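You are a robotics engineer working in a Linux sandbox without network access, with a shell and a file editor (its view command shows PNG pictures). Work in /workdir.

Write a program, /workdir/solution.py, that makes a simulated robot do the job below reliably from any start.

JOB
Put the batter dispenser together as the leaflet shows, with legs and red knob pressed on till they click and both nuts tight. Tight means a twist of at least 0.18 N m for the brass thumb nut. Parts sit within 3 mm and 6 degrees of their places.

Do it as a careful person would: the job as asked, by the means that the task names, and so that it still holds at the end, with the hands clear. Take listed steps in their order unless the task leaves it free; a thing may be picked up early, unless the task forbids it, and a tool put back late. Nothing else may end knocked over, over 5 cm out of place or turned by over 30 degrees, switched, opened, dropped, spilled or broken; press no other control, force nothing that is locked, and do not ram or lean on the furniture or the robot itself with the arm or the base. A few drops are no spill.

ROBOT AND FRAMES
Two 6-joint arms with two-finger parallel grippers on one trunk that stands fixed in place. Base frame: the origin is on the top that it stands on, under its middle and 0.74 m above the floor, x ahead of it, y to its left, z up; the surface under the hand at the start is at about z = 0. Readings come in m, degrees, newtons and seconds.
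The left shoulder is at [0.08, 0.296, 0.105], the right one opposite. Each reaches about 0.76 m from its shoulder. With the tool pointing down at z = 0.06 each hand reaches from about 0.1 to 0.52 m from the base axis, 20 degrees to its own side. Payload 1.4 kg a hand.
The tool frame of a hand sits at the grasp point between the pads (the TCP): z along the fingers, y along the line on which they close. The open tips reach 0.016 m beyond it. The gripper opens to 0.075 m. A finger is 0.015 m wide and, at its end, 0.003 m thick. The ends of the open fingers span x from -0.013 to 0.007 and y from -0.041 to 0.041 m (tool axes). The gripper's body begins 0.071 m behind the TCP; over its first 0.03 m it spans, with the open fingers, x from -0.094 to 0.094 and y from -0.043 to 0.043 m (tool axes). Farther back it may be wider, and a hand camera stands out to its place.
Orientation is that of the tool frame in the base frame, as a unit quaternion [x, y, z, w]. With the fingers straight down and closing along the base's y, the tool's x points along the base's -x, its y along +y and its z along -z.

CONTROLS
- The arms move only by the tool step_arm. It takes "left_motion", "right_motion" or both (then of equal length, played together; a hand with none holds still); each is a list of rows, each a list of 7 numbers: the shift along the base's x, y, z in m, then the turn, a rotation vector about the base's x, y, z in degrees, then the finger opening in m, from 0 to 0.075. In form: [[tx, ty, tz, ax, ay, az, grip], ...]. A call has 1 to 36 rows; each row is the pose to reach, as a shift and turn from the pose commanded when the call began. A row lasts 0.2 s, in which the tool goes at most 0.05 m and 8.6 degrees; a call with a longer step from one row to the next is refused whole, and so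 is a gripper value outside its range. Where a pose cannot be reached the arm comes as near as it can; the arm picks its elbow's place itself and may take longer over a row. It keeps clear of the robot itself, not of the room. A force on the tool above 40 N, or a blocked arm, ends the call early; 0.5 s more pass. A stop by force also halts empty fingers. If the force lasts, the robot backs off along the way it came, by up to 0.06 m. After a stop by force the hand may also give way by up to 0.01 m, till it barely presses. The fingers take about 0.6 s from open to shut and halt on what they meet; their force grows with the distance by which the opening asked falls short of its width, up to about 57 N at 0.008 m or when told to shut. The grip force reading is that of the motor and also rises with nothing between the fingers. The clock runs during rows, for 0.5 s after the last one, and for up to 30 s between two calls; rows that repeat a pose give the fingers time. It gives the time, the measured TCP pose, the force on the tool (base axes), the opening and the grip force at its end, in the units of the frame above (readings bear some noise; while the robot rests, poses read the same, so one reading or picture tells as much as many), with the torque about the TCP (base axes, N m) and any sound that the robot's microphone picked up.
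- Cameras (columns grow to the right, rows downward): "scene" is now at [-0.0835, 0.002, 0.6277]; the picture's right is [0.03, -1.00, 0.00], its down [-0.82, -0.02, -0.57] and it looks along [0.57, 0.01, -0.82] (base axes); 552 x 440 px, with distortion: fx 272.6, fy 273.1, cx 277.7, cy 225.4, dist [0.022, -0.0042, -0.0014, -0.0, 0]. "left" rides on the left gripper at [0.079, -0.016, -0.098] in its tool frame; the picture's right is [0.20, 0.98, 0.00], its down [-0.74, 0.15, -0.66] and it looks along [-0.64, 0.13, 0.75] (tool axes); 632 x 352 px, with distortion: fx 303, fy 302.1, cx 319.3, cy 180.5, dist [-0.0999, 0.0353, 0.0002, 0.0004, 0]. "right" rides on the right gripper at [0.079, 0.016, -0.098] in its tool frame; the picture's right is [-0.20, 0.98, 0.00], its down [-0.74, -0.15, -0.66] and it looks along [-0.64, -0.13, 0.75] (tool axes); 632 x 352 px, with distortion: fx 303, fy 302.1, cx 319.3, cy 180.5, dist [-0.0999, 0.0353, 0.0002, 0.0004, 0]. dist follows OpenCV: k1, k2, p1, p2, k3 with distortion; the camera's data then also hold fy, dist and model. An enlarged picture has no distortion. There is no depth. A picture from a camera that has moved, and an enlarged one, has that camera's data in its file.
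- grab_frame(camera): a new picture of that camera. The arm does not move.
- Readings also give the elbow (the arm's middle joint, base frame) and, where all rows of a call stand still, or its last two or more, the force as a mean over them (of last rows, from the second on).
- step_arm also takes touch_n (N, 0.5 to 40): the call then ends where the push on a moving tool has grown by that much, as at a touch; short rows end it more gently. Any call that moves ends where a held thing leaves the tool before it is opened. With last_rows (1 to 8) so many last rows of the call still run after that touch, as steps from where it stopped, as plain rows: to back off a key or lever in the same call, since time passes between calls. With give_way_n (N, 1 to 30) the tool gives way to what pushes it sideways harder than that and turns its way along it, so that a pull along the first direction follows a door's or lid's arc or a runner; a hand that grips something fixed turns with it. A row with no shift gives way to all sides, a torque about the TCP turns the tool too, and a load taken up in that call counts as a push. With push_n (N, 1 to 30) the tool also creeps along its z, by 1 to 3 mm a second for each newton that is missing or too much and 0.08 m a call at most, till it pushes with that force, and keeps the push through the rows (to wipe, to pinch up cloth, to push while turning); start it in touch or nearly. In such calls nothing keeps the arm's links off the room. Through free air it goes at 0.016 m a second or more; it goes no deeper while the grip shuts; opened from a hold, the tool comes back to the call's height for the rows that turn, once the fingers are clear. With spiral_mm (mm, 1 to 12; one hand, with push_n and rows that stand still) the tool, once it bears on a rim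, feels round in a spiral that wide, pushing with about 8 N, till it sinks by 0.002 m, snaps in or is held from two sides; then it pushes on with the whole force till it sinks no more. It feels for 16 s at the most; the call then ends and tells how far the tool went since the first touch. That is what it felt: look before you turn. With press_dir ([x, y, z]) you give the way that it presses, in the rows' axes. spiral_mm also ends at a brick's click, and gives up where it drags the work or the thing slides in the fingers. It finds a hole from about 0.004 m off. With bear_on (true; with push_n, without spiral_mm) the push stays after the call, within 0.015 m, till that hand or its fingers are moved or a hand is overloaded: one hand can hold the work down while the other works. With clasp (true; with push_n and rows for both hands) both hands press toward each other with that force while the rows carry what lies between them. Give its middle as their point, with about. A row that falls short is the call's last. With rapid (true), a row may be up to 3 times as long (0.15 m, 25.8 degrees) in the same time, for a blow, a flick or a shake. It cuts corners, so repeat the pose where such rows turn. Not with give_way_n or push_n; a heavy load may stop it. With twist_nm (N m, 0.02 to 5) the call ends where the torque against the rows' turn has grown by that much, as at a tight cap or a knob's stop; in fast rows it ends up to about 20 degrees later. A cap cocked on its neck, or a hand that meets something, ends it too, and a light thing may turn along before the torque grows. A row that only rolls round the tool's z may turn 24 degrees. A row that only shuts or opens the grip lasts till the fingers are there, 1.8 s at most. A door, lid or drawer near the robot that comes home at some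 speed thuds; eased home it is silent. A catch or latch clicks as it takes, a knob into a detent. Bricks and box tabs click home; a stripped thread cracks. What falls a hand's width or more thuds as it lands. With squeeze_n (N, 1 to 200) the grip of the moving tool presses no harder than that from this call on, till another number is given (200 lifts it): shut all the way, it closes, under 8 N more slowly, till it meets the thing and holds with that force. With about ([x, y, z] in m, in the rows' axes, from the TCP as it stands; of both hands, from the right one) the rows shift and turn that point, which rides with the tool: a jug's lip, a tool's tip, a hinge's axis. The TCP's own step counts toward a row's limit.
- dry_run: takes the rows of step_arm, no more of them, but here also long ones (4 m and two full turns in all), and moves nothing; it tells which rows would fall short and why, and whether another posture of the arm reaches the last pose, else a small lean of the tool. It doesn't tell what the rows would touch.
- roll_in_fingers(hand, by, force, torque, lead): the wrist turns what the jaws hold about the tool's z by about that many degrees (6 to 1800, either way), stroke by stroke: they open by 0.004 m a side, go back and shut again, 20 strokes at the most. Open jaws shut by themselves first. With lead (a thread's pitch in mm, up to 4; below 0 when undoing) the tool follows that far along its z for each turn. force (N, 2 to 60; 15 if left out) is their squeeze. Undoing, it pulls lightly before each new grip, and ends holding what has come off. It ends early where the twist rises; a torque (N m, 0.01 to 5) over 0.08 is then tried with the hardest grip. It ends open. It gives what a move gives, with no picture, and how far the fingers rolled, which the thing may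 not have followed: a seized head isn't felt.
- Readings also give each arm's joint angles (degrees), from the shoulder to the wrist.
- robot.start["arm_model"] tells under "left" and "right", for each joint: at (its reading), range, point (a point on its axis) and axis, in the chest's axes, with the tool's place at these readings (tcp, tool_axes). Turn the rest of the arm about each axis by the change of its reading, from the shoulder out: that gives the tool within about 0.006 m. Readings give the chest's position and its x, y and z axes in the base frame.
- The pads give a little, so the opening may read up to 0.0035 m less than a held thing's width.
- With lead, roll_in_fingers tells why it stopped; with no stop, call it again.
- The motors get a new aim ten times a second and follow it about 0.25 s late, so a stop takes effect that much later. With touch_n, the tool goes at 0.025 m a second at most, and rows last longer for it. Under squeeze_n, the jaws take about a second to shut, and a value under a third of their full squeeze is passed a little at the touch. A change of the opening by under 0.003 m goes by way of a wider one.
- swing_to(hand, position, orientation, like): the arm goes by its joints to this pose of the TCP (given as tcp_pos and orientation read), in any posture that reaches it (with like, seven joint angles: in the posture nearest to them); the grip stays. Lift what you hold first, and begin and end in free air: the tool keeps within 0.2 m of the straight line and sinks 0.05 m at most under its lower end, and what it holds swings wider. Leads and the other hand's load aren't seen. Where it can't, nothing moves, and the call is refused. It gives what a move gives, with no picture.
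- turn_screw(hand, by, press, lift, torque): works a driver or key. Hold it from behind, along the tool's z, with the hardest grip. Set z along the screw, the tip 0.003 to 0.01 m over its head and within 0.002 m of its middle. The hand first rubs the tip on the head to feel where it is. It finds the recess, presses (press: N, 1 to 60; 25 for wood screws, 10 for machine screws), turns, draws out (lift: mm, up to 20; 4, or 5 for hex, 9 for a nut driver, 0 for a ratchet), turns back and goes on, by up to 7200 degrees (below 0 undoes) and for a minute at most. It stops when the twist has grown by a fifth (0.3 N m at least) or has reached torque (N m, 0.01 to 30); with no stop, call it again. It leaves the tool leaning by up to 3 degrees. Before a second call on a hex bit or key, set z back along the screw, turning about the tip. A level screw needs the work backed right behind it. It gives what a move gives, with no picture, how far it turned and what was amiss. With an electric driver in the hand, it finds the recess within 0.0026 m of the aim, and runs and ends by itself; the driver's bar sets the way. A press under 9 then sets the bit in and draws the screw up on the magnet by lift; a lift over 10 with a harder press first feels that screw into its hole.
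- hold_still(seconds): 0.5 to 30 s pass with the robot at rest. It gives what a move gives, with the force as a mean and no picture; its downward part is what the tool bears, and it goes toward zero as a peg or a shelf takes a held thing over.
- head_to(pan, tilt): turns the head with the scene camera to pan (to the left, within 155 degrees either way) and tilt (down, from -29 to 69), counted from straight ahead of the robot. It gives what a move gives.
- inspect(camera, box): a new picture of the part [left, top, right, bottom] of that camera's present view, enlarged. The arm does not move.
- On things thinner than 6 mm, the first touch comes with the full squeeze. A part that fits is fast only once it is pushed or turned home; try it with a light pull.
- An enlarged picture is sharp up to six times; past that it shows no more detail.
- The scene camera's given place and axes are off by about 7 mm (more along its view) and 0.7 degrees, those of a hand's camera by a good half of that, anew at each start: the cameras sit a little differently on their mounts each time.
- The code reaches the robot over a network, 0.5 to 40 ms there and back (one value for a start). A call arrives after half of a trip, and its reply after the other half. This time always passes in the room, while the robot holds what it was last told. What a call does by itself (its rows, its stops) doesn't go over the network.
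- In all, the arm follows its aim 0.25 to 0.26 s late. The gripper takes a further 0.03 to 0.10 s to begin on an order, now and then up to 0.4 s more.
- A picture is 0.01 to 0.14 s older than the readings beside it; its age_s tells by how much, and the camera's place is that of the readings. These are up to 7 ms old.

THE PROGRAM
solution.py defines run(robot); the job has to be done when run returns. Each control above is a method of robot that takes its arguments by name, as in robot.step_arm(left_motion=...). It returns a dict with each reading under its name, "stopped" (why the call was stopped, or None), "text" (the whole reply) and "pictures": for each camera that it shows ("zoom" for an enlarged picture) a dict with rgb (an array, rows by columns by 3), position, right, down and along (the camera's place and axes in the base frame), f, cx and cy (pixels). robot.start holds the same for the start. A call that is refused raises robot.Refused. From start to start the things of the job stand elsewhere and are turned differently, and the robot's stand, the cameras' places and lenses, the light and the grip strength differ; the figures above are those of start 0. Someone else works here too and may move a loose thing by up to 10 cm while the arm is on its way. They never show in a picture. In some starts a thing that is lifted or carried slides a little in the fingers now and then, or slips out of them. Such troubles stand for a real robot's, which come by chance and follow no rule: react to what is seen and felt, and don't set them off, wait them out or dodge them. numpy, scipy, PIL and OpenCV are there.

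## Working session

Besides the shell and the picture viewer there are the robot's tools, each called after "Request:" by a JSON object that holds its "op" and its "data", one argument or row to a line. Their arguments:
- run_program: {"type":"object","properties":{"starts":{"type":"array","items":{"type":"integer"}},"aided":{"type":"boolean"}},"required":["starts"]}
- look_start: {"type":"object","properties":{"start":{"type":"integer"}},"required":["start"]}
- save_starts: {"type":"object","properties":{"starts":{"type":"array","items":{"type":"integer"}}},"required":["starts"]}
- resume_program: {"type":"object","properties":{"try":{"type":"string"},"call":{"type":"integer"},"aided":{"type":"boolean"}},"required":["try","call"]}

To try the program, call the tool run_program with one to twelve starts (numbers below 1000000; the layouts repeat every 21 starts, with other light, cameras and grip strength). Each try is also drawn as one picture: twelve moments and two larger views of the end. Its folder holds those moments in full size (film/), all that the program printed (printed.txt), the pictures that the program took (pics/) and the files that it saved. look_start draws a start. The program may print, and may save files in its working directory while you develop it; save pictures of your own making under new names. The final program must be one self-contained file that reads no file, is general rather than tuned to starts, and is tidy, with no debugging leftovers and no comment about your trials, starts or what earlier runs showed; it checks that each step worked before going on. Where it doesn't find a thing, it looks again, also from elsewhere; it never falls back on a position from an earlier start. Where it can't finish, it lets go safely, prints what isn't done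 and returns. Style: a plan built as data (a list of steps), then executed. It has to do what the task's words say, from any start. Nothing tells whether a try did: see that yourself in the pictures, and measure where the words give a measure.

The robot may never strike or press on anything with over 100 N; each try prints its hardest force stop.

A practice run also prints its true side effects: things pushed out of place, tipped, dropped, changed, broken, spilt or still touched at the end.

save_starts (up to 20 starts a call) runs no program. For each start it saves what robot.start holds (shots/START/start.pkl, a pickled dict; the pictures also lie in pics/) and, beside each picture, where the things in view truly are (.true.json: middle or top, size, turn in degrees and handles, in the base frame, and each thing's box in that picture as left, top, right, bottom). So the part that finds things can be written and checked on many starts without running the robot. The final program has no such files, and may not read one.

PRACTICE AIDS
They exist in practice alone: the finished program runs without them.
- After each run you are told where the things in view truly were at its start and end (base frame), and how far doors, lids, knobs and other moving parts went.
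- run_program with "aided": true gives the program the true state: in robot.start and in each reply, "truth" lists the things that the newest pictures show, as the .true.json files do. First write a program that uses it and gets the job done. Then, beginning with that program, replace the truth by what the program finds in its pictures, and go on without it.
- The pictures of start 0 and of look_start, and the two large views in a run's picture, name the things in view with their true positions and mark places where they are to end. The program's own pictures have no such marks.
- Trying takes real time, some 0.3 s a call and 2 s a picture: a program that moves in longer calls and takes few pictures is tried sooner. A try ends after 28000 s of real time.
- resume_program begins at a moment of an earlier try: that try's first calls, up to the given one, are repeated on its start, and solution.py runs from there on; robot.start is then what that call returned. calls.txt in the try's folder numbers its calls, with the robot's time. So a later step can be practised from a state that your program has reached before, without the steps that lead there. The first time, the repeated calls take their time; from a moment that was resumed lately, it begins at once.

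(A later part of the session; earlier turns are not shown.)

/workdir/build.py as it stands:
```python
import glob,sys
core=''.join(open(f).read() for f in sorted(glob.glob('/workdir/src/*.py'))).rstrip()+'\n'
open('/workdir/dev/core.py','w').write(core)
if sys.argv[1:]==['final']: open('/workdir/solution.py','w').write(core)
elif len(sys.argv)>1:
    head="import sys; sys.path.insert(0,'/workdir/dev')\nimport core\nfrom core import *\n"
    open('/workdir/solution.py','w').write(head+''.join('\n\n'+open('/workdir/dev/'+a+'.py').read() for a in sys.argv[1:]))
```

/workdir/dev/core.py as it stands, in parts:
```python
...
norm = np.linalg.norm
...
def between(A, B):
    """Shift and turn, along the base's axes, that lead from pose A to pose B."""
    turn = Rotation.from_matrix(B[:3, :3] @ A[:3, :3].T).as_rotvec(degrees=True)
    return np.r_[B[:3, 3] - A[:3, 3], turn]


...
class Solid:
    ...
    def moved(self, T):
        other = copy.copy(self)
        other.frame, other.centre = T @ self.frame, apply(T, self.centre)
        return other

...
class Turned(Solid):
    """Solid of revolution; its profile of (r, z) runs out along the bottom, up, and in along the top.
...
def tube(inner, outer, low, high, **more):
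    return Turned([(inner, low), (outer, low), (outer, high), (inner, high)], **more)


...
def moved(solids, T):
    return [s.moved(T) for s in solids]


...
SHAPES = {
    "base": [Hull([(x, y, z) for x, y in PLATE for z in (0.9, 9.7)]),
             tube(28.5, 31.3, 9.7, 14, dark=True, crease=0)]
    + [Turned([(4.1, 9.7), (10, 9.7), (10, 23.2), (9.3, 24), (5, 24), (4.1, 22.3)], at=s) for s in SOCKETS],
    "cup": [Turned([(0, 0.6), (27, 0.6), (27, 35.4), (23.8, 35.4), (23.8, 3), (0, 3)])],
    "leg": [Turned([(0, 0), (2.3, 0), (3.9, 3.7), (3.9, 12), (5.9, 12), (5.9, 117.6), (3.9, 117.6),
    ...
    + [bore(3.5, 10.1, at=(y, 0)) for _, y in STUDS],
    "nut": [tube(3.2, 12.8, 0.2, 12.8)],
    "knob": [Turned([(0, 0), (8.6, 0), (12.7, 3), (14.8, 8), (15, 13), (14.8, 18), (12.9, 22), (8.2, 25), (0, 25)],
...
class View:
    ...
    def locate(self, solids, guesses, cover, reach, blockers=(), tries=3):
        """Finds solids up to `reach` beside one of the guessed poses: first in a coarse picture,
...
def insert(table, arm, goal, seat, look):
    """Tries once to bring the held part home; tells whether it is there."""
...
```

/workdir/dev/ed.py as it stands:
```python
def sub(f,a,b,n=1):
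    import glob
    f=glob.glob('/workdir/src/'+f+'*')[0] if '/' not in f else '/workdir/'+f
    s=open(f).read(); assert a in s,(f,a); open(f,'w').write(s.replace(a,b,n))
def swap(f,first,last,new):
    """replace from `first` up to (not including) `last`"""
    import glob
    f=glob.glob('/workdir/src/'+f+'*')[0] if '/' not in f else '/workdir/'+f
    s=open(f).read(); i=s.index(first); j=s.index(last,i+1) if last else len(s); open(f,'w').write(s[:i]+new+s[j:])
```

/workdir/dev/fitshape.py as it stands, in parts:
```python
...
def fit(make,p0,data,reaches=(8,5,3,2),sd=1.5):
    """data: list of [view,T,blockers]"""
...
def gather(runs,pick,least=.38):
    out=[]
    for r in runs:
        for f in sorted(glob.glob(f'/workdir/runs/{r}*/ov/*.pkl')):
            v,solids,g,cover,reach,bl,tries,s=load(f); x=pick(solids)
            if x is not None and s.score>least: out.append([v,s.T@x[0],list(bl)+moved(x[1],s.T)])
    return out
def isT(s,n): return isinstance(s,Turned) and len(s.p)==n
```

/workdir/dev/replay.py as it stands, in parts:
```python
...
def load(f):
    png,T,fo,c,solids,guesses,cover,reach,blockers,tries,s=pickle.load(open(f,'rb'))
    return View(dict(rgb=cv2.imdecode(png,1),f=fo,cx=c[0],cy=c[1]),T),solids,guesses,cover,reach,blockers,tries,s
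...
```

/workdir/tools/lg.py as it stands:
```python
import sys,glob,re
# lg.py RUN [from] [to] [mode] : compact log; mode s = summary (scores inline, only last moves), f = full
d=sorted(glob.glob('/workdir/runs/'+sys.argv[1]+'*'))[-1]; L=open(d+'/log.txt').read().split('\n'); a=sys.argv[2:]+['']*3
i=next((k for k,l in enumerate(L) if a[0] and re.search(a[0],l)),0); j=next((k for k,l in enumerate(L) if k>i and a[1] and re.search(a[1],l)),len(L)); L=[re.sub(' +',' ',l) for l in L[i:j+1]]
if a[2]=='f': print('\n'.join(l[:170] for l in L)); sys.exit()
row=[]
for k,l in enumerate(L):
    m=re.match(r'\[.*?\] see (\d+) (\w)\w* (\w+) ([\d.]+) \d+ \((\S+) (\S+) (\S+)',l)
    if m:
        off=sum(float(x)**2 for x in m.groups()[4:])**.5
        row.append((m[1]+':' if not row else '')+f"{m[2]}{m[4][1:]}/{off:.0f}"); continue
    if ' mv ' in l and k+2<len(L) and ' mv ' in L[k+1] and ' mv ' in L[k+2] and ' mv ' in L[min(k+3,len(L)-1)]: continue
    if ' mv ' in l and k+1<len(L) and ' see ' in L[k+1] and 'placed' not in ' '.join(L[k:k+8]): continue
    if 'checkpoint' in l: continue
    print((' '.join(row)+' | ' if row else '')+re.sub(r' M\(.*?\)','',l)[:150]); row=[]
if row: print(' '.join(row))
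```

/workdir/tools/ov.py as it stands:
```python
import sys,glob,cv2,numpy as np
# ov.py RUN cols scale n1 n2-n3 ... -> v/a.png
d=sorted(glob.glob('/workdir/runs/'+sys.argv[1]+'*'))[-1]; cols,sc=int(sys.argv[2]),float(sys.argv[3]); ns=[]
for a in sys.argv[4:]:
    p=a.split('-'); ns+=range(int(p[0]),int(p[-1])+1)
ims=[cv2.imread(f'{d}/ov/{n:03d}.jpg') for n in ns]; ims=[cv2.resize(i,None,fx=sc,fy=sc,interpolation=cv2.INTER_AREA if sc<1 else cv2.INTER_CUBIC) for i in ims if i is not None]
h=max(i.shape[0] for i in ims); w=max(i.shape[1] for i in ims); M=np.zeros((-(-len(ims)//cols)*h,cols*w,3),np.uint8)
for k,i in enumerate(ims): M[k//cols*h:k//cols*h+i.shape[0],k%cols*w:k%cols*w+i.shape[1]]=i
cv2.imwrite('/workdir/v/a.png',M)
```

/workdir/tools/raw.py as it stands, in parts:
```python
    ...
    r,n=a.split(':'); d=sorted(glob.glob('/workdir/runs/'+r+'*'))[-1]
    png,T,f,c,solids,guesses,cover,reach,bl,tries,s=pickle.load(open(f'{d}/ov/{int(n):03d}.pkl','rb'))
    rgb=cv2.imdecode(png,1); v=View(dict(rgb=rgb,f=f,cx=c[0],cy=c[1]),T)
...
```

View /workdir/v/a.png

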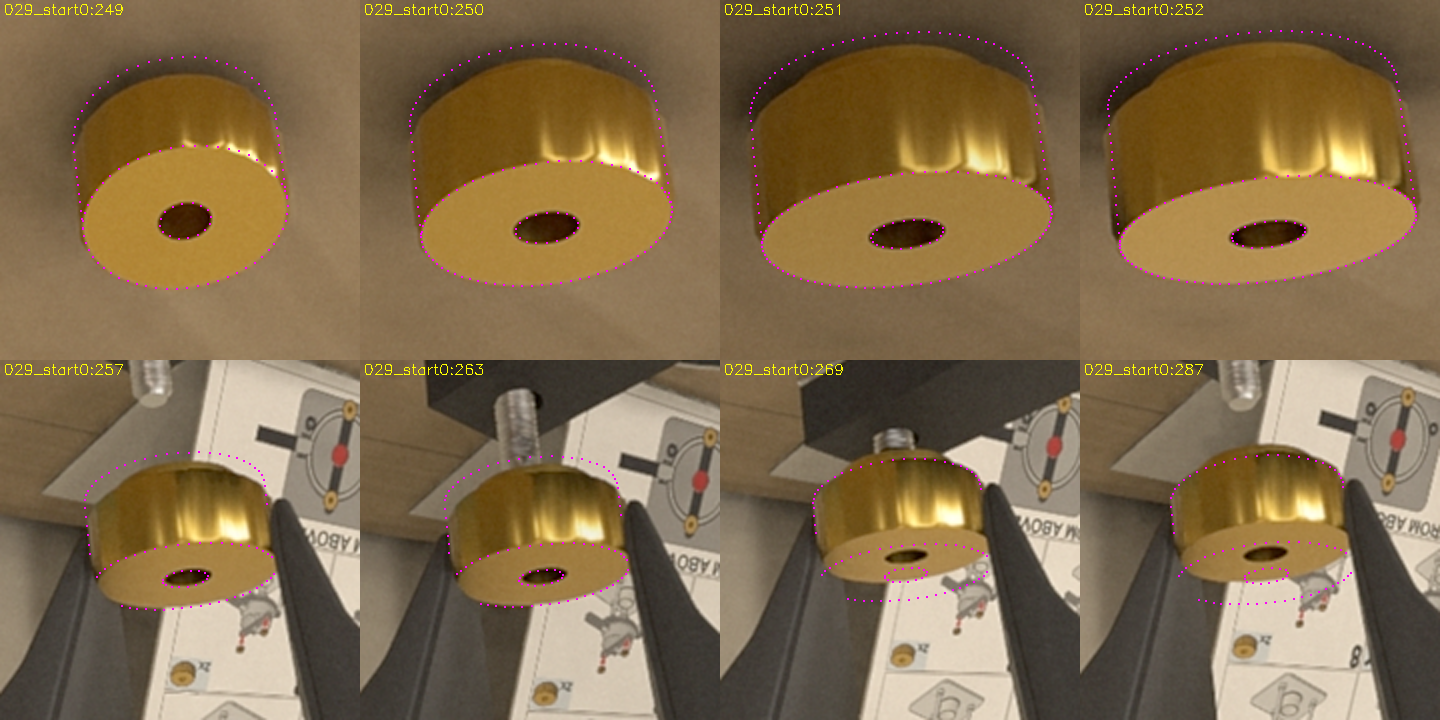

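```bash
cd /workdir && cat dev/fitshape.py && cat dev/replay.py && grep -h " nut " runs/029_start*/log.txt | grep " see " | wc -l
```

```text
from replay import *
from scipy.spatial import cKDTree
def fit(make,p0,data,reaches=(8,5,3,2),sd=1.5):
    """data: list of [view,T,blockers]"""
    names=list(p0); p=np.array([p0[k] for k in names],float); start=p.copy(); M=lambda p:make(**dict(zip(names,p)))
    for reach in reaches:
        H=np.eye(len(p))/sd**2; g=-(p-start)/sd**2; m=M(p); ms=[M(p+.3*e) for e in np.eye(len(p))]; sc=[]
        for rec in data:
            v,T,bl=rec; cover=doubt(3,1.5); s=v.refine(m,T,T,cover,bl,(3,2)); T=rec[1]=s.T; sc.append(s.score)
            e=v.outline(m,T,bl,4)
            if len(e.point)<20: continue
            uv,n,J=v.project(e,T); d,c=v.match(uv,n,e.dark,reach); D=np.zeros((len(d),len(p)))
            eye=apply(inv(T),v.T[:3,3]); step=max(min(norm(eye-s.centre) for s in m)/v.f*2,.3e-3)
            def offs(mm):
                ek=joined([s.edges(eye,step) for s in mm if s.weight]); ek=Edges(*(a[ek.weight>0] for a in ek))
                i=cKDTree(np.c_[ek.point*1e3,ek.outward*4]).query(np.c_[e.point*1e3,e.outward*4])[1]
                uk,nk,_=v.project(Edges(*(a[i] for a in ek)),T); return ((uk-uv)*nk).sum(1)
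            o=offs(m)
            for k,mk in enumerate(ms): D[:,k]=np.clip((offs(mk)-o)/.3,-1.5*v.f*1e-3/norm(eye-e.point,axis=1),1.5*v.f*1e-3/norm(eye-e.point,axis=1))
            w=c*np.minimum(e.weight,1)/(1+(d/(reach/2))**2)**2/6; A=np.c_[J,np.ones(len(d))]; P=block_diag(np.linalg.inv(cover),[[1/.3**2]])
            K=np.linalg.solve((A.T*w)@A+P,(A.T*w)@np.c_[D,d]); R=np.c_[D,d]-A@K
            H+=(D.T*w)@R[:,:-1]; g+=(D.T*w)@R[:,-1]
        p=p+np.linalg.solve(H,g); print(reach,f'{np.mean(sc):.3f}',flush=True)
    print(' '.join(f'{k}={a:.2f}({b:.2f})' for k,a,b in zip(names,p,np.diag(np.linalg.inv(H))**.5))); return M(p)
def gather(runs,pick,least=.38):
    out=[]
    for r in runs:
        for f in sorted(glob.glob(f'/workdir/runs/{r}*/ov/*.pkl')):
            v,solids,g,cover,reach,bl,tries,s=load(f); x=pick(solids)
            if x is not None and s.score>least: out.append([v,s.T@x[0],list(bl)+moved(x[1],s.T)])
    return out
def isT(s,n): return isinstance(s,Turned) and len(s.p)==n
from u import *
# replay.py RUNGLOB [n...] : refit saved locate calls, report changes
def load(f):
    png,T,fo,c,solids,guesses,cover,reach,blockers,tries,s=pickle.load(open(f,'rb'))
    return View(dict(rgb=cv2.imdecode(png,1),f=fo,cx=c[0],cy=c[1]),T),solids,guesses,cover,reach,blockers,tries,s
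if __name__=='__main__':
  for d in sorted(glob.glob('/workdir/runs/'+sys.argv[1]+'*')):
    out=[]
    for f in sorted(glob.glob(d+'/ov/*.pkl')):
        n=int(f[-7:-4])
        if sys.argv[2:] and str(n) not in sys.argv[2:]: continue
        v,solids,g,cover,reach,b,tries,s=load(f); r=v.locate(solids,g,cover,reach,b,tries)
        c=pose(np.mean([x.centre for x in solids],0)); dd=between(s.T@c,r.T@c)
        out.append(f"{n}:{s.score:.2f}>{r.score:.2f}({norm(dd[:3])*1e3:.1f})") if norm(dd[:3])>.0007 or abs(s.score-r.score)>.03 else 0
    print(d[-12:],' '.join(out))
497
```

```bash
cd /workdir/dev && cat > t1.py <<'E'
from fitshape import *
import random
def pick(s):
    if len(s)==1 and isT(s[0],4) and abs(s[0].p[1,0]-.0128)<1e-4: return s[0].frame,[]
data=[]
for r in ('029_start5','029_start7','029_start6','029_start2','029_start0'):
    D=[d for d in gather([r],pick,.5) if norm(d[0].T[:3,3]-d[1][:3,3])<.3]
    random.seed(1); random.shuffle(D); data+=D[:16]
print(len(data))
def make(rc,zc,r,rt,zt,rh): return [Turned([(rh,.2),(rc,.2),(rc,zc),(r,zc),(r,zt),(rt,12.8),(rh,12.8)])]
fit(make,dict(rc=10,zc=3,r=13,rt=12.5,zt=12.3,rh=3.2),data,(6,4,3,2))
def make(rc,zc,r,rh): return [Turned([(rh,.2),(rc,.2),(rc,zc),(r,zc),(r,12.8),(rh,12.8)])]
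fit(make,dict(rc=10,zc=3,r=12.8,rh=3.2),data,(4,3,2))
E
time python3 t1.py
```

```text
80
6 0.498
4 0.515
3 0.524
2 0.528
rc=10.25(0.06) zc=2.88(0.03) r=12.91(0.01) rt=12.58(0.06) zt=12.48(0.05) rh=3.15(0.03)
4 0.559
3 0.565
2 0.570
rc=9.78(0.08) zc=2.97(0.03) r=12.64(0.03) rh=3.13(0.04)
real	2m9.221s
user	1m24.799s
sys	0m4.742s
```

```bash
cd /workdir && python3 tools/lg.py 029_start2 "STEP 12" "SETBACK" | cut -c1-200 | head -24;  python3 tools/lg.py 029_start6 "STEP 10" "SETBACK" | grep -v stroke| cut -c1-200 | head -44
```

```text
[627 1111s] STEP 12 set nut 2 on its stud
[628 1111s] HOLD nut 1.09 left 34 [270, 260] (284 -209 0)
321:l.54/5 l.52/3 l.52/1 l.54/1 | [642 1132s] picked F(-0.4 0.6 -2.8) a-r(1.0 0.8 5.7) w24.6 off (-0.9 0.0 -0.4 0.0 -0.2 -0.0)
325:r.61/4 l.52/2 s.35/4 r.31/5 l.47/2 | [647 1143s] measured True (-4.2 0.3 25.5 -0.2 0.7 -0.6) slid (0.3 0.6 0.6 -0.1 0.9 0.0) local (-1.6 1.3 0.6 -0.2 -0.4 -0.0)
[648 1150s] mv 3 (-0.8 -1.3 16.4 -0.2 0.7 -0.1) F(0.6 1.3 2.6) a-r(-0.2 1.1 1.7) w24.6
330:r.59/1 l.46/1 s.38/4 r.31/5 l.46/1 s.18/0 | [652 1151s] measured True (-1.0 -0.9 12.3 0.2 -0.3 0.0) slid (-0.1 0.1 0.2 -0.0 -0.0 0.0) local (-2.4 0.7 0.1 -0.1 -0.6 -0.1)
[656 1162s] mv 5 (2.4 -0.2 3.4 -0.5 -1.0 -0.1) F(0.3 -0.6 1.9) a-r(-1.9 -0.1 -1.1) w24.6
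[657 1166s] mv 16 (3.1 -0.8 0.3 -0.3 -0.6 -0.1) F(0.2 0.2 -0.5) a-r(-2.6 0.7 2.0) w24.6
[658 1167s] mv 3 (2.8 -1.3 0.2 -0.3 -0.7 -0.1) F(2.8 1.1 3.0) a-r(-1.6 0.4 2.1) w24.6
[658 1167s] entered True -5.5
336:r.60/1 l.53/1 s.39/4 r.48/7 l.29/1 s.44/0 | [662 1168s] measured True (0.2 0.8 3.5 0.3 1.4 -0.1) slid (1.3 0.3 -6.4 -0.0 2.1 -0.0) local (-1.5 1.0 -0.0 -0.1 -0.9 -0.1)
[663 1177s] mv 3 (-0.5 0.7 2.7 0.5 1.6 -0.1) F(-1.5 0.1 -0.9) a-r(0.7 0.1 0.9) w24.6
342:r.59/1 l.48/1 s.34/4 r.48/0 l.29/2 | [667 1178s] measured True (2.7 1.4 17.6 0.9 3.8 -0.2) slid (-0.0 -0.0 -0.1 0.0 1.5 -0.0) local (-1.6 2.3 -0.4 -0.2 -0.7 -0.2)
[671 1190s] mv 3 (0.0 1.0 8.1 0.3 -0.2 0.1) F(-0.1 -0.6 0.6) a-r(1.5 0.7 2.9) w24.6
[672 1191s] mv 3 (0.9 0.1 8.5 0.1 -0.2 0.1) F(-1.1 -0.2 0.0) a-r(0.7 0.6 2.5) w24.6
[673 1192s] mv 5 (-0.1 1.6 2.4 0.1 -0.6 0.1) F(0.0 -0.6 1.7) a-r(1.7 -0.9 -0.3) w24.6
[673 1192s] entered True -3.3
[674 1194s] mv 4 (0.6 0.8 2.2 -0.1 -1.2 0.1) F(-0.4 1.5 4.9) a-r(1.1 -0.1 -4.5) w24.6
[675 1195s] mv 4 (0.8 1.7 2.0 -0.3 -1.8 0.0) F(-2.7 -0.9 7.3) a-r(1.0 -1.1 -10.5) w24.6
347:r.60/1 l.52/1 s.34/3 r.43/1 l.23/1 | [679 1196s] measured True (0.7 1.4 3.0 -0.0 -0.8 -0.5) slid (0.3 0.0 -0.7 0.0 1.3 -0.0) local (-1.6 3.2 -0.4 -0.2 -1.0 -0.5)
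[680 1203s] mv 3 (0.4 1.4 2.9 0.1 -0.8 -0.4) F(-1.0 1.7 2.4) a-r(0.3 0.1 0.1) w24.6
352:r.59/1 l.49/1 s.35/3 r.53/1 l.22/1 | [684 1204s] measured True (2.4 1.0 15.8 0.3 -0.5 -0.5) slid (-0.5 0.1 -0.4 -0.0 -0.7 0.0) local (-2.7 3.2 -0.8 -0.2 -0.9 -0.7)
[690 1223s] mv 16 (5.2 -2.3 9.0 -0.6 -1.9 -0.2) F(0.2 1.0 4.9) a-r(-4.0 2.1 -7.2) w24.6
[691 1227s] mv 16 (5.9 -3.0 9.1 -1.0 -2.3 -0.3) F(1.4 1.8 7.1) a-r(-4.5 2.7 -7.4) w24.6
[392 630s] STEP 10 set nut 1 on its stud
[393 630s] HOLD nut 1.10 left 34 [230, 60] (162 -40 0)
243:l.65/6 l.59/1 l.59/1 l.60/1 | [411 669s] picked F(-0.8 0.8 -1.6) a-r(2.7 0.3 3.4) w24.5 off (0.4 0.0 0.4 -0.0 0.0 0.0)
247:r.48/1 l.51/3 s.54/2 r.39/4 l.49/3 s.60/1 | [416 679s] measured True (-6.2 -3.1 24.4 1.2 1.0 -0.4) slid (1.4 0.6 -2.1 -0.1 0.3 -0.0) local (-2.1 -1.9 0.9 0.3 0.3 -0.0)
[417 686s] mv 4 (0.2 1.0 18.1 0.0 -0.1 0.4) F(1.0 -2.0 0.3) a-r(-0.4 -1.3 0.1) w24.5
253:r.53/1 l.54/1 s.55/2 r.39/2 l.23/1 s.65/0 | [421 688s] measured True (1.8 0.1 14.6 0.2 -0.2 0.5) slid (-1.3 -0.0 -1.0 0.0 -0.0 -0.0) local (-2.1 -1.5 0.3 0.4 0.2 0.1)
[422 694s] mv 3 (-1.0 0.7 10.0 -0.2 -0.0 -0.1) F(0.6 -1.1 0.6) a-r(-0.7 -2.0 -0.2) w24.5
[423 696s] mv 3 (0.3 -0.3 9.0 -0.3 -0.2 -0.1) F(0.1 -0.4 0.2) a-r(-0.9 -1.8 -1.5) w24.5
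[424 697s] mv 5 (-0.1 0.4 2.0 -0.1 -0.3 -0.4) F(0.5 -1.1 3.7) a-r(-0.5 -2.5 -3.8) w24.5
[424 697s] entered True -3.7
[425 698s] mv 4 (-0.1 0.2 1.7 -0.6 -0.9 -0.4) F(0.3 -0.8 5.7) a-r(-0.3 -2.5 -7.5) w24.5
[426 700s] mv 4 (-0.4 0.0 1.5 -1.1 -1.6 -0.4) F(-0.1 0.5 5.5) a-r(0.1 -2.4 -13.1) w24.5
259:r.55/2 l.58/1 s.53/2 r.35/4 l.35/1 s.14/0 | [430 701s] measured True (-3.3 2.8 1.5 0.3 0.5 -0.3) slid (4.2 0.0 -1.9 0.0 2.6 -0.0) local (-2.2 -1.7 0.3 0.3 0.2 -0.0)
265:r.57/0 l.57/1 s.50/1 r.45/1 l.51/1 s.39/0 | [435 710s] placed (-0.3 -0.5 -0.2 -0.6 0.3 -0.0)
[435 710s] STEP 11 tighten nut 1
[435 710s] SWING left 96.0 45
298:l.67/1 | [581 1005s] reply step_arm stopped in row 15 (left hand): the torque grew by the amount asked; the commanded pose is now the measured one {'stopped in
299:l.63/3 | [587 1013s] reply step_arm stopped in row 3 (left hand): the torque grew by the amount asked; the commanded pose is now the measured one {'stopped in 
[590 1017s] STEP 12 set nut 2 on its stud
[591 1017s] HOLD nut 1.09 left 34 [340, 60] (179 61 0)
300:l.61/8 l.63/1 l.62/2 l.62/1 | [604 1036s] picked F(1.1 0.2 -3.2) a-r(3.2 -4.5 4.2) w24.5 off (-0.4 -0.0 0.1 -0.0 -0.3 -0.0)
304:r.42/2 l.49/4 s.50/2 r.55/5 l.26/0 s.43/0 | [609 1045s] measured True (-8.2 1.8 28.2 1.3 1.1 0.0) slid (0.3 0.3 -4.5 -0.0 1.0 -0.0) local (-2.0 -3.2 -0.0 0.3 -0.4 0.2)
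[610 1053s] mv 4 (0.4 -1.3 24.8 0.2 0.3 0.2) F(7.3 -3.6 4.5) a-r(-1.3 0.7 1.7) w24.5
[611 1054s] mv 4 (1.0 -1.0 15.4 -0.0 0.3 -0.3) F(2.3 -1.9 1.6) a-r(-2.3 1.6 4.1) w24.5
310:r.45/2 l.47/1 s.51/2 r.46/1 l.26/1 s.39/0 | [615 1055s] measured True (-0.1 -0.2 14.5 -0.8 -1.0 -0.2) slid (-0.6 -0.0 -0.3 -0.0 -1.6 0.0) local (-2.3 -3.7 -0.1 0.4 -0.4 0.1)
[620 1070s] mv 16 (0.3 0.1 3.4 0.0 -0.5 -0.2) F(1.7 -0.7 2.9) a-r(-2.1 0.8 -3.8) w24.5
[621 1074s] mv 16 (0.5 0.2 3.4 -0.1 -0.5 -0.3) F(0.2 -0.8 2.8) a-r(-2.3 0.7 -3.8) w24.5
[622 1077s] mv 16 (0.7 0.1 3.5 -0.2 -0.7 -0.3) F(1.7 -0.3 3.0) a-r(-2.5 0.7 -3.8) w24.5
[622 1077s] entered False -2.2
[623 1078s] mv 3 (1.1 -0.5 3.5 0.0 -0.3 -0.4) F(-3.8 1.6 -3.0) a-r(-0.5 0.7 -0.1) w24.5
316:r.50/2 l.49/1 s.50/1 r.50/1 l.25/1 s.34/1 | [627 1080s] measured True (3.0 -0.8 18.1 -0.1 -0.5 -0.2) slid (0.0 -0.1 -0.8 -0.0 -0.7 0.0) local (-2.3 -2.9 -0.3 0.5 -0.4 0.4)
[632 1097s] mv 16 (0.0 0.2 4.2 -0.3 -0.9 -0.1) F(0.7 -1.0 2.6) a-r(-3.0 1.5 0.1) w24.5
[633 1101s] mv 16 (0.6 0.4 4.0 -0.4 -0.7 -0.0) F(1.0 -0.1 1.4) a-r(-3.6 1.3 0.3) w24.5
[634 1102s] mv 3 (0.5 0.6 4.0 -0.4 -0.9 -0.0) F(-0.6 0.4 -0.9) a-r(-2.4 1.9 0.3) w24.5
[634 1102s] entered False -1.7
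[635 1103s] mv 3 (0.4 0.0 3.8 -0.3 -0.6 -0.1) F(-4.1 1.5 -3.3) a-r(0.0 0.6 0.1) w24.5
322:r.51/1 l.48/2 s.50/1 r.55/0 l.19/1 s.35/1 | [639 1105s] measured True (4.2 -1.8 21.1 -0.4 -0.9 -0.8) slid (-0.1 0.2 -0.1 -0.0 -0.4 0.0) local (-0.5 -2.3 -0.0 0.6 -0.6 -0.0)
[640 1112s] mv 3 (0.6 0.9 16.3 0.1 -0.1 -0.1) F(9.2 -3.3 6.6) a-r(-2.3 2.4 2.6) w24.5
328:r.51/0 l.49/1 s.50/1 r.47/1 l.26/1 s.37/1 | [644 1113s] measured True (0.7 1.0 11.4 0.3 0.6 0.2) slid (-0.1 -0.3 0.7 0.0 -0.0 -0.0) local (-0.9 -2.1 -0.0 0.6 -0.5 -0.2)
[650 1131s] mv 16 (-0.1 -0.4 3.4 0.0 -0.9 -0.1) F(-1.7 1.3 -0.2) a-r(-1.9 1.3 -1.7) w24.5
[651 1135s] mv 16 (1.2 -0.3 3.9 -0.3 -1.3 0.0) F(2.2 -0.5 2.8) a-r(-3.1 1.2 -2.1) w24.5
[652 1136s] mv 3 (1.8 0.6 3.7 -0.2 -1.0 0.0) F(-2.6 1.9 -1.7) a-r(-2.3 0.3 -2.0) w24.5
[652 1136s] entered False -2.0
[653 1137s] mv 3 (1.8 -0.5 3.8 0.1 -0.6 0.1) F(-3.5 1.7 -2.8) a-r(0.0 1.1 -0.2) w24.5
```

```bash
cd /workdir/dev && python3 - <<'E'
from ed import *
sub('20','"nut": [tube(3.2, 12.8, 0.2, 12.8)],','"nut": [Turned([(3.15, 0.2), (10, 0.2), (10, 3), (12.7, 3), (12.7, 12.8), (3.15, 12.8)])],')
E
cd .. && python3 build.py && cd dev && cat > t2.py <<'E'
from replay import *
import re
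def isnut(s): return len(s)==1 and isinstance(s[0],Turned) and len(s[0].p)==4 and abs(s[0].p[1,0]-.0128)<1e-4
for r,a,b in (('029_start0',249,290),('029_start2',321,352),('029_start6',243,270),('029_start6',300,330)):
    out=[]
    for n in range(a,b):
        v,solids,g,cover,reach,bl,tries,s=load(f'/workdir/runs/{r}/ov/{n:03d}.pkl')
        if not isnut(solids): continue
        x=v.locate(moved(SHAPES['nut'],solids[0].frame),g,cover,reach,bl,tries); d=between(s.T,x.T)[:3]*1e3
        out.append(f'{n}:{norm(v.T[:3,3]-s.T[:3,3]):.2f} {s.score:.2f}>{x.score:.2f} z{d[2]:.1f}')
    print(r,' | '.join(out))
E
python3 t2.py
```

```text
029_start0 249:0.25 0.60>0.75 z1.0 | 250:0.17 0.60>0.66 z0.7 | 251:0.14 0.56>0.62 z0.3 | 252:0.14 0.55>0.59 z0.3 | 256:0.27 0.49>0.48 z-2.7 | 257:0.13 0.38>0.54 z0.0 | 258:0.56 0.77>0.13 z-0.4 | 262:0.27 0.49>0.46 z-2.6 | 263:0.13 0.40>0.52 z0.0 | 264:0.58 0.40>0.06 z-0.1 | 268:0.28 0.48>0.53 z-2.8 | 269:0.13 0.29>0.56 z-2.7 | 270:0.58 0.67>0.00 z-0.1 | 274:0.27 0.54>0.51 z-2.5 | 275:0.13 0.25>0.55 z-2.7 | 276:0.57 0.59>0.15 z-0.8 | 280:0.27 0.50>0.53 z-2.6 | 281:0.13 0.23>0.45 z-2.7 | 282:0.57 0.70>0.19 z-0.2 | 286:0.27 0.52>0.56 z-2.6 | 287:0.13 0.22>0.32 z-2.1 | 288:0.57 0.77>0.06 z-0.3
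029_start2 321:0.27 0.54>0.66 z1.7 | 322:0.18 0.52>0.58 z0.8 | 323:0.15 0.52>0.56 z0.4 | 324:0.14 0.54>0.55 z0.2 | 328:0.27 0.31>0.39 z-2.2 | 329:0.14 0.47>0.49 z0.8 | 333:0.28 0.31>0.28 z-2.5 | 334:0.14 0.46>0.47 z0.6 | 335:0.62 0.18>0.63 z1.4 | 339:0.28 0.48>0.48 z-2.2 | 340:0.14 0.29>0.46 z-1.7 | 341:0.63 0.44>0.15 z0.2 | 345:0.28 0.48>0.48 z-3.2 | 346:0.14 0.29>0.29 z-0.3 | 350:0.28 0.43>0.40 z-2.6 | 351:0.14 0.23>0.45 z-2.6
029_start6 243:0.27 0.65>0.79 z0.9 | 244:0.17 0.59>0.67 z0.5 | 245:0.14 0.59>0.68 z0.2 | 246:0.14 0.60>0.69 z0.1 | 250:0.27 0.39>0.50 z-2.8 | 251:0.13 0.49>0.66 z-0.0 | 252:0.59 0.60>0.60 z-1.3 | 256:0.28 0.39>0.48 z-2.7 | 257:0.13 0.23>0.57 z-2.3 | 258:0.60 0.65>0.21 z0.1 | 262:0.29 0.35>0.43 z-2.6 | 263:0.13 0.35>0.54 z0.0 | 264:0.60 0.14>0.15 z0.0 | 268:0.29 0.45>0.59 z-0.2 | 269:0.17 0.51>0.59 z0.0
029_start6 300:0.27 0.61>0.76 z1.5 | 301:0.17 0.63>0.67 z0.7 | 302:0.14 0.62>0.63 z0.3 | 303:0.14 0.62>0.62 z0.2 | 307:0.27 0.55>0.54 z-2.6 | 308:0.13 0.26>0.65 z-2.8 | 309:0.67 0.43>0.12 z0.3 | 313:0.28 0.46>0.51 z-2.8 | 314:0.13 0.26>0.62 z-2.9 | 315:0.69 0.39>0.12 z0.2 | 319:0.28 0.50>0.54 z-2.8 | 320:0.13 0.25>0.28 z-1.9 | 321:0.69 0.34>0.10 z0.4 | 325:0.28 0.55>0.55 z-2.7 | 326:0.13 0.19>0.08 z1.1 | 327:0.68 0.35>0.10 z0.6
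```

```bash
cd /workdir && python3 tools/lg.py 029_start4 "STEP 7" "SETBACK" | cut -c1-200 | head -32
```

```text
[247 375s] STEP 7 hang the funnel in the ring
[248 375s] PUTBY funnel
[248 375s] HOLD funnel 1.08 right 34 [0, 0] (514 -142 0)
146:r.65/7 r.68/1 r.66/1 r.66/0 | [262 407s] picked F(-2.7 -1.9 -5.2) a-r(2.2 -2.3 12.7) w3.2 off (-0.3 0.0 -0.9 -0.0 -0.0 0.0)
150:l.73/15 r.61/2 s.68/9 l.60/4 r.55/2 s.51/3 | [267 416s] measured True (-19.2 -3.6 75.6 0.7 3.0 1.6) slid (-3.5 0.4 3.1 -1.3 -1.6 -2.1) local (-1.4 -2.6 3.6 0.3 -0.2 -0.4)
[268 423s] mv 7 (-2.0 -0.9 31.4 -0.4 0.7 0.3) F(4.2 0.9 -1.1) a-r(0.9 1.5 4.4) w3.1
[269 424s] mv 3 (-0.1 -0.1 26.9 0.1 0.1 -0.2) F(8.5 1.3 -0.7) a-r(0.8 1.6 4.3) w3.1
156:l.71/2 r.63/2 s.66/9 l.62/1 r.58/0 s.50/3 | [273 425s] measured True (0.0 -2.1 20.0 0.3 0.4 -0.4) slid (-0.1 0.1 0.4 -0.1 -0.1 -0.1) local (0.5 -3.6 2.8 0.5 -0.1 -0.8)
[278 436s] mv 5 (2.9 0.4 14.2 0.1 -0.5 -0.2) F(2.2 0.2 -0.4) a-r(-0.8 2.4 -3.0) w3.1
[279 440s] mv 16 (0.5 1.0 8.0 -0.0 0.2 -0.0) F(0.6 0.6 -3.3) a-r(0.2 1.7 2.8) w3.1
[280 441s] mv 3 (-0.6 0.8 6.8 -0.1 0.3 -0.1) F(1.4 -0.2 -3.0) a-r(-0.1 2.6 4.0) w3.1
[280 441s] entered True -8.2
[281 443s] mv 5 (-0.1 1.5 0.2 0.1 0.1 -0.0) F(0.0 0.3 -1.7) a-r(-0.2 2.3 1.8) w3.1
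162:l.73/8 r.84/6 s.52/17 l.66/2 r.66/1 s.51/3 | [285 444s] measured True (-2.4 -7.9 0.2 -0.1 -0.2 -0.6) slid (-0.2 -0.4 -0.3 0.2 0.0 -0.0) local (-1.6 -9.4 2.7 0.3 0.0 -1.1)
[286 450s] mv 3 (-1.2 -6.6 1.1 0.0 -0.5 -0.6) F(-3.8 -0.7 -2.9) a-r(-0.5 -1.0 -0.8) w3.1
168:l.71/2 r.63/1 s.64/16 l.61/1 r.56/0 s.49/2 | [290 452s] measured True (-5.2 -9.4 24.4 0.1 0.2 -0.4) slid (0.1 0.2 0.3 -0.1 -0.0 -0.1) local (-0.9 -9.5 2.6 0.5 -0.1 -1.0)
[294 462s] mv 3 (0.5 -1.1 18.6 -0.2 0.1 -0.1) F(-3.1 -0.7 -3.9) a-r(0.2 1.5 1.7) w3.1
[295 463s] mv 3 (0.3 -0.7 18.5 -0.3 0.2 -0.0) F(-5.1 -1.7 -5.6) a-r(-0.6 1.6 1.7) w3.1
[296 464s] mv 5 (0.2 -1.0 10.4 -0.3 0.2 -0.0) F(0.8 0.0 -2.0) a-r(-0.5 2.0 0.2) w3.1
[296 464s] entered True -4.6
[297 466s] mv 6 (1.7 0.5 0.2 -0.0 -0.0 -0.0) F(3.9 1.6 1.0) a-r(-1.3 0.9 -1.9) w3.1
174:l.75/6 r.42/4 s.10/5 l.68/4 r.66/3 | [301 467s] measured True (-1.3 -7.1 0.9 -0.5 0.2 -0.5) slid (0.9 0.7 -1.1 0.0 0.1 0.1) local (-1.4 -13.7 3.4 0.1 -0.1 -1.5)
[302 472s] mv 3 (-0.5 -6.7 1.5 -0.5 0.1 -0.6) F(0.3 0.3 -1.5) a-r(-0.7 -0.3 -0.6) w3.1
179:l.70/1 r.65/2 s.12/8 l.60/2 r.56/1 | [306 474s] measured True (-4.2 -8.4 22.9 -0.2 0.5 -0.6) slid (-0.9 -0.1 1.2 -0.2 -0.1 -0.0) local (-3.2 -15.1 3.0 0.3 -0.1 -1.7)
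[310 482s] mv 3 (1.6 1.0 19.6 0.2 -0.2 -0.1) F(0.6 -0.5 -2.2) a-r(-0.7 2.7 0.6) w3.1
[311 483s] mv 3 (-0.5 0.3 16.6 -0.1 0.2 0.2) F(-3.6 -1.6 -5.6) a-r(-0.5 2.4 3.5) w3.1
[312 484s] mv 4 (-2.1 -0.8 9.8 -0.2 0.4 0.1) F(1.9 0.2 -1.6) a-r(0.6 3.2 2.5) w3.1
[312 484s] entered True -5.2
[313 486s] mv 5 (0.2 0.2 0.5 -0.0 0.1 0.1) F(4.3 0.2 2.9) a-r(-1.1 2.5 0.1) w3.1
184:l.74/5 r.79/5 s.07/4 l.68/2 r.66/2 | [317 487s] measured True (-1.4 -7.7 -0.3 0.0 -0.0 -0.5) slid (0.0 -0.4 -0.4 0.1 0.0 0.0) local (-4.6 -20.2 2.6 0.5 -0.1 -2.1)
[318 491s] mv 3 (-1.0 -7.2 0.6 -0.0 -0.0 -0.5) F(2.0 1.1 -0.4) a-r(-0.4 -0.6 -0.9) w3.1
189:l.71/1 r.64/1 s.06/1 l.59/1 r.56/1 | [322 493s] measured True (-2.8 -8.5 26.9 0.0 0.0 -0.4) slid (-0.2 0.2 0.5 -0.2 -0.1 -0.1) local (-4.9 -20.3 3.0 0.5 -0.2 -2.2)
```

```bash
cd /workdir && python3 tools/ov.py 029_start4 3 0.7 156-167
```

```text
(no output)
```

View /workdir/v/a.png

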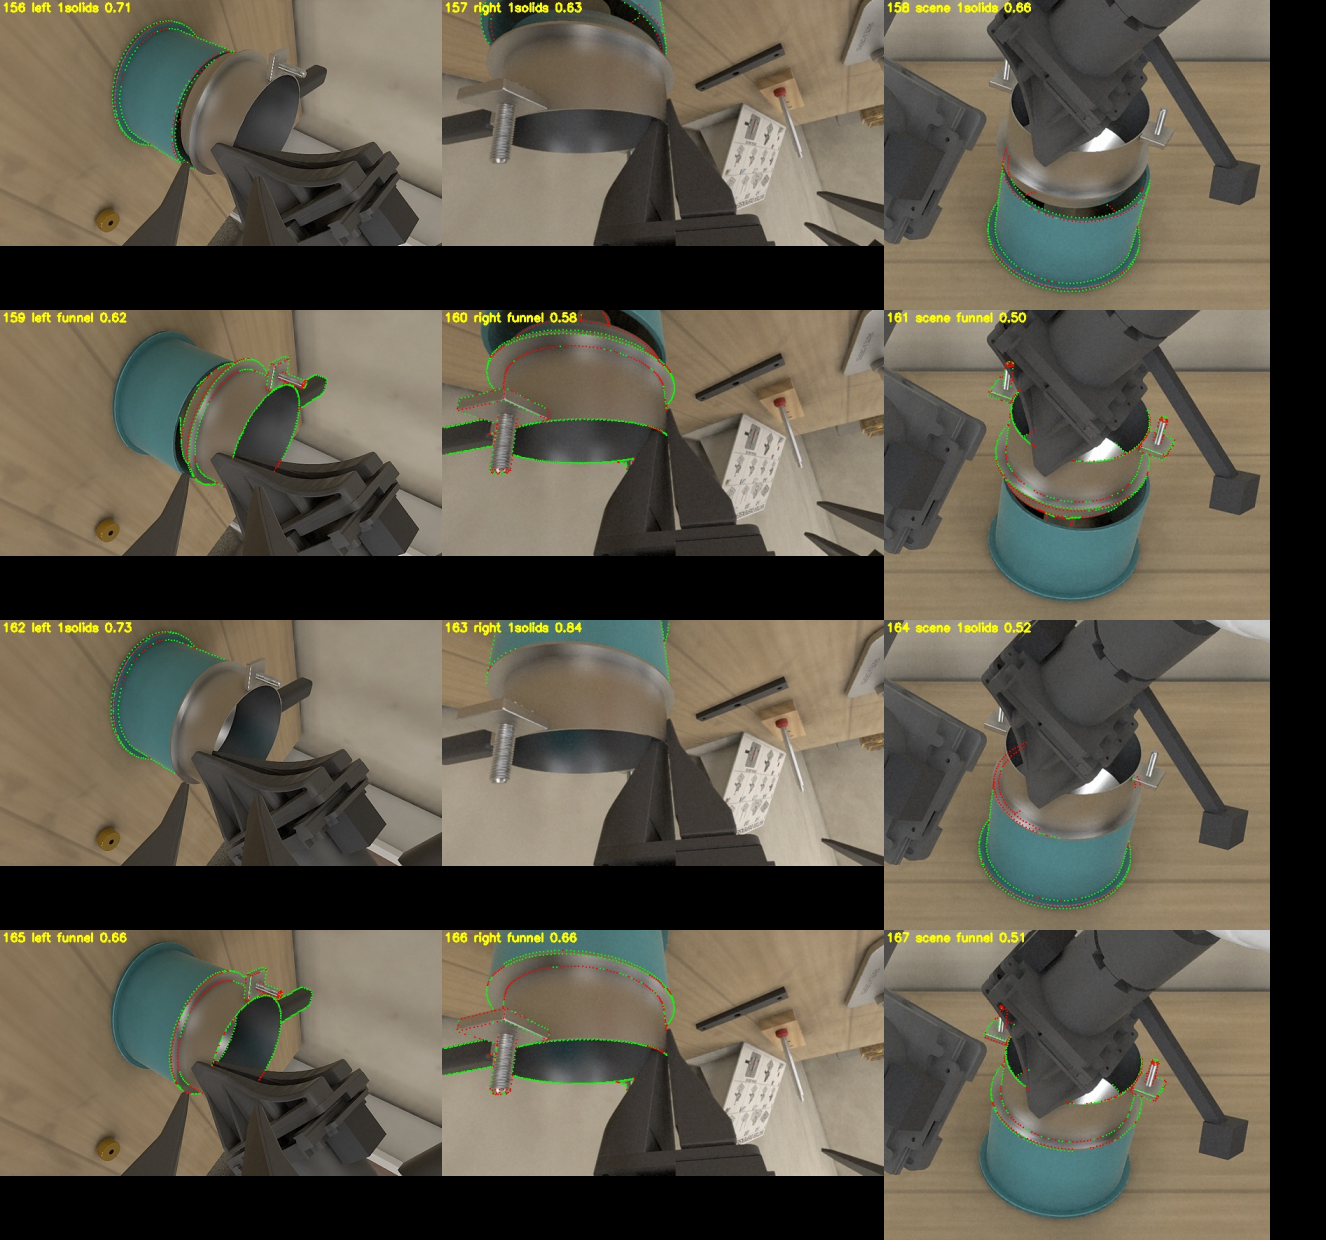

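```bash
cd /workdir && cat > tools/rawm.py <<'E'
import sys,glob,cv2,pickle,numpy as np
sys.path.insert(0,'/workdir/dev'); import core
from core import *
# rawm.py cols scale RUN:n ... : raw whole views
cols,sc=int(sys.argv[1]),float(sys.argv[2]); ims=[]
for a in sys.argv[3:]:
    r,n=a.split(':'); d=sorted(glob.glob('/workdir/runs/'+r+'*'))[-1]
    rgb=cv2.imdecode(pickle.load(open(f'{d}/ov/{int(n):03d}.pkl','rb'))[0],1)
    im=cv2.resize((255*(rgb[...,::-1]/255)**.6).astype(np.uint8),None,fx=sc,fy=sc,interpolation=cv2.INTER_AREA if sc<1 else cv2.INTER_CUBIC)
    cv2.putText(im,a,(3,14),0,.5,(0,255,255),1); ims.append(im)
h=max(i.shape[0] for i in ims); w=max(i.shape[1] for i in ims); M=np.zeros((-(-len(ims)//cols)*h,cols*w,3),np.uint8)
for k,i in enumerate(ims): M[k//cols*h:k//cols*h+i.shape[0],k%cols*w:k%cols*w+i.shape[1]]=i
cv2.imwrite('/workdir/v/a.png',M)
E
python3 tools/rawm.py 3 0.85 029_start4:150 029_start4:151 029_start4:152 029_start4:162 029_start4:163 029_start4:164
```

```text
(no output)
```

View /workdir/v/a.png

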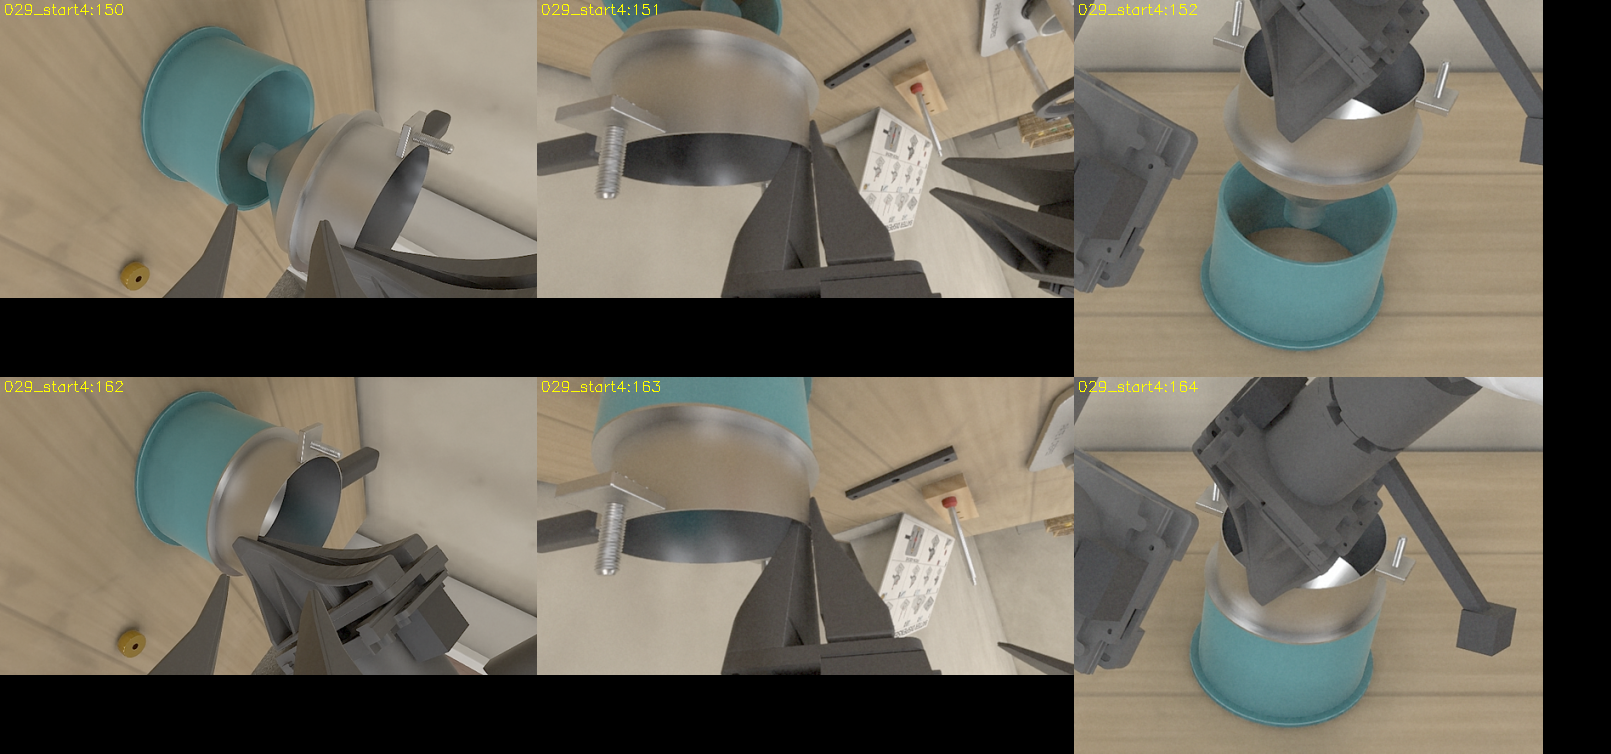

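```bash
cd /workdir && python3 tools/lg.py 029_start1 "STEP 9" "SETBACK" | cut -c1-300 | head -12; tail -5 runs/029_start1/calls.txt | cut -c1-400; echo; python3 tools/lg.py 029_start3 | cut -c1-300 | head -12; echo;  python3 tools/lg.py 029_start8 "STEP 6" | cut -c1-250 | head -32
```

```text
[343 540s] STEP 9 lay the bar over plunger and studs
[344 540s] HOLD bar 1.03 left 40 [180, 0] (188 83 0)
[346 553s] reply step_arm None {'left hand out of reach, approached as far as the arm can': "row 13 (row 13: the arm would meet the robot's body; shor
[346 553s] SETBACK the left arm was stopped on its way: left hand out of reach, approached as far as the arm can
354 573.1 s step_arm
355 577.0 s step_arm
356 577.0 s inspect
357 578.0 s inspect
358 583.1 s step_arm

[0 0s] STEP 0 find the base and calibrate the arms
001:s.71/14 s.66/68 s.89/123 s.68/60 s.69/21 s.59/20 s.86/7 s.80/10 s.49/15 s.54/17 l.55/7 l.53/8 l.65/17 l.58/1 l.66/3 l.66/4 l.68/2 l.68/2 l.67/1 s.72/3 | [40 59s] MISS base
[40 59s] SETBACK the base is not where it was
021:s.73/18 l.58/7 l.55/8 l.65/17 l.59/2 l.65/4 l.67/2 l.68/3 l.72/3 l.63/2 s.71/2 | [73 107s] MISS base
[73 107s] SETBACK the base is not where it was
032:s.72/18 l.57/7 l.55/8 l.64/17 l.57/3 l.65/4 l.67/1 l.68/2 l.70/1 l.63/2 s.71/2 | [106 155s] MISS base
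[106 155s] SETBACK the base is not where it was
043:s.72/18 l.59/7 l.54/8 l.66/17 l.59/2 l.66/3 l.67/2 l.63/3 l.70/2 l.63/2 s.71/2 | [139 203s] MISS base
[139 203s] SETBACK the base is not where it was


[218 331s] STEP 6 lay the ring on the legs
[219 331s] HOLD ring 1.16 left 20 [0, 0] (180 458 0)
126:l.43/3 l.41/2 l.42/3 | [230 354s] reply step_arm stopped in row 1 (left hand): the force on the tool passed its limit at 40 N (the readings are from after the stop); the com
129:l.01/0 | [239 364s] MISS ring
[239 364s] SETBACK the ring is not where it was
130:s.58/11 | [243 369s] HOLD ring 1.12 left 20 [0, 0] (144 465 0)
131:l.68/6 | [247 383s] reply step_arm None {'left hand out of reach, approached as far as the arm can': "row 12 (row 12: the arm would meet the robot's body; shor
132:l.61/4 | [249 384s] reply step_arm None {'left hand out of reach, approached as far as the arm can': "row 2 (row 2: the arm would meet the robot's body; short 
[250 385s] reply step_arm None {'left hand out of reach, approached as far as the arm can': "row 2 (row 2: the arm would meet the robot's body; short 
133:l.60/0 | [252 387s] reply step_arm None {'left hand out of reach, approached as far as the arm can': "row 1 (row 1: the arm would meet the robot's body; short 
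[253 387s] reply step_arm None {'left hand out of reach, approached as far as the arm can': "row 1 (row 1: the arm would meet the robot's body; short 
134:l.60/0 | [255 389s] reply step_arm None {'left hand out of reach, approached as far as the arm can': "row 1 (row 1: the arm would meet the robot's body; short 
[256 389s] reply step_arm None {'left hand out of reach, approached as far as the arm can': "row 1 (row 1: the arm would meet the robot's body; short 
[257 390s] reply step_arm None {'left hand out of reach, approached as far as the arm can': "row 1 (row 1: the arm would meet the robot's body; short 
[258 391s] reply step_arm None {'left hand out of reach, approached as far as the arm can': "row 1 (row 1: the arm would meet the robot's body; short 
[259 392s] reply step_arm None {'left hand out of reach, approached as far as the arm can': "row 1 (row 1: the arm would meet the robot's body; short 
[262 396s] MISS ring
[262 396s] SETBACK the ring is not where it was
135:s.57/11 | [266 400s] HOLD ring 1.12 left 20 [0, 0] (144 465 0)
136:l.67/6 | [270 414s] reply step_arm None {'left hand out of reach, approached as far as the arm can': "row 11 (row 11: the arm would meet the robot's body; shor
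137:l.61/4 | [272 415s] reply step_arm None {'left hand out of reach, approached as far as the arm can': "row 2 (row 2: the arm would meet the robot's body; short 
[273 416s] reply step_arm None {'left hand out of reach, approached as far as the arm can': "row 2 (row 2: the arm would meet the robot's body; short 
138:l.60/0 | [275 418s] reply step_arm None {'left hand out of reach, approached as far as the arm can': "row 1 (row 1: the arm would meet the robot's body; short 
[276 418s] reply step_arm None {'left hand out of reach, approached as far as the arm can': "row 1 (row 1: the arm would meet the robot's body; short 
139:l.60/0 | [278 420s] reply step_arm None {'left hand out of reach, approached as far as the arm can': "row 1 (row 1: the arm would meet the robot's body; short 
[279 420s] reply step_arm None {'left hand out of reach, approached as far as the arm can': "row 1 (row 1: the arm would meet the robot's body; short 
[280 421s] reply step_arm None {'left hand out of reach, approached as far as the arm can': "row 1 (row 1: the arm would meet the robot's body; short 
[281 422s] reply step_arm None {'left hand out of reach, approached as far as the arm can': "row 1 (row 1: the arm would meet the robot's body; short 
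[282 423s] reply step_arm None {'left hand out of reach, approached as far as the arm can': "row 1 (row 1: the arm would meet the robot's body; short 
[285 427s] MISS ring
[285 427s] SETBACK the ring is not where it was
140:s.58/11 | [289 431s] HOLD ring 1.12 left 20 [0, 0] (144 465 0)
```

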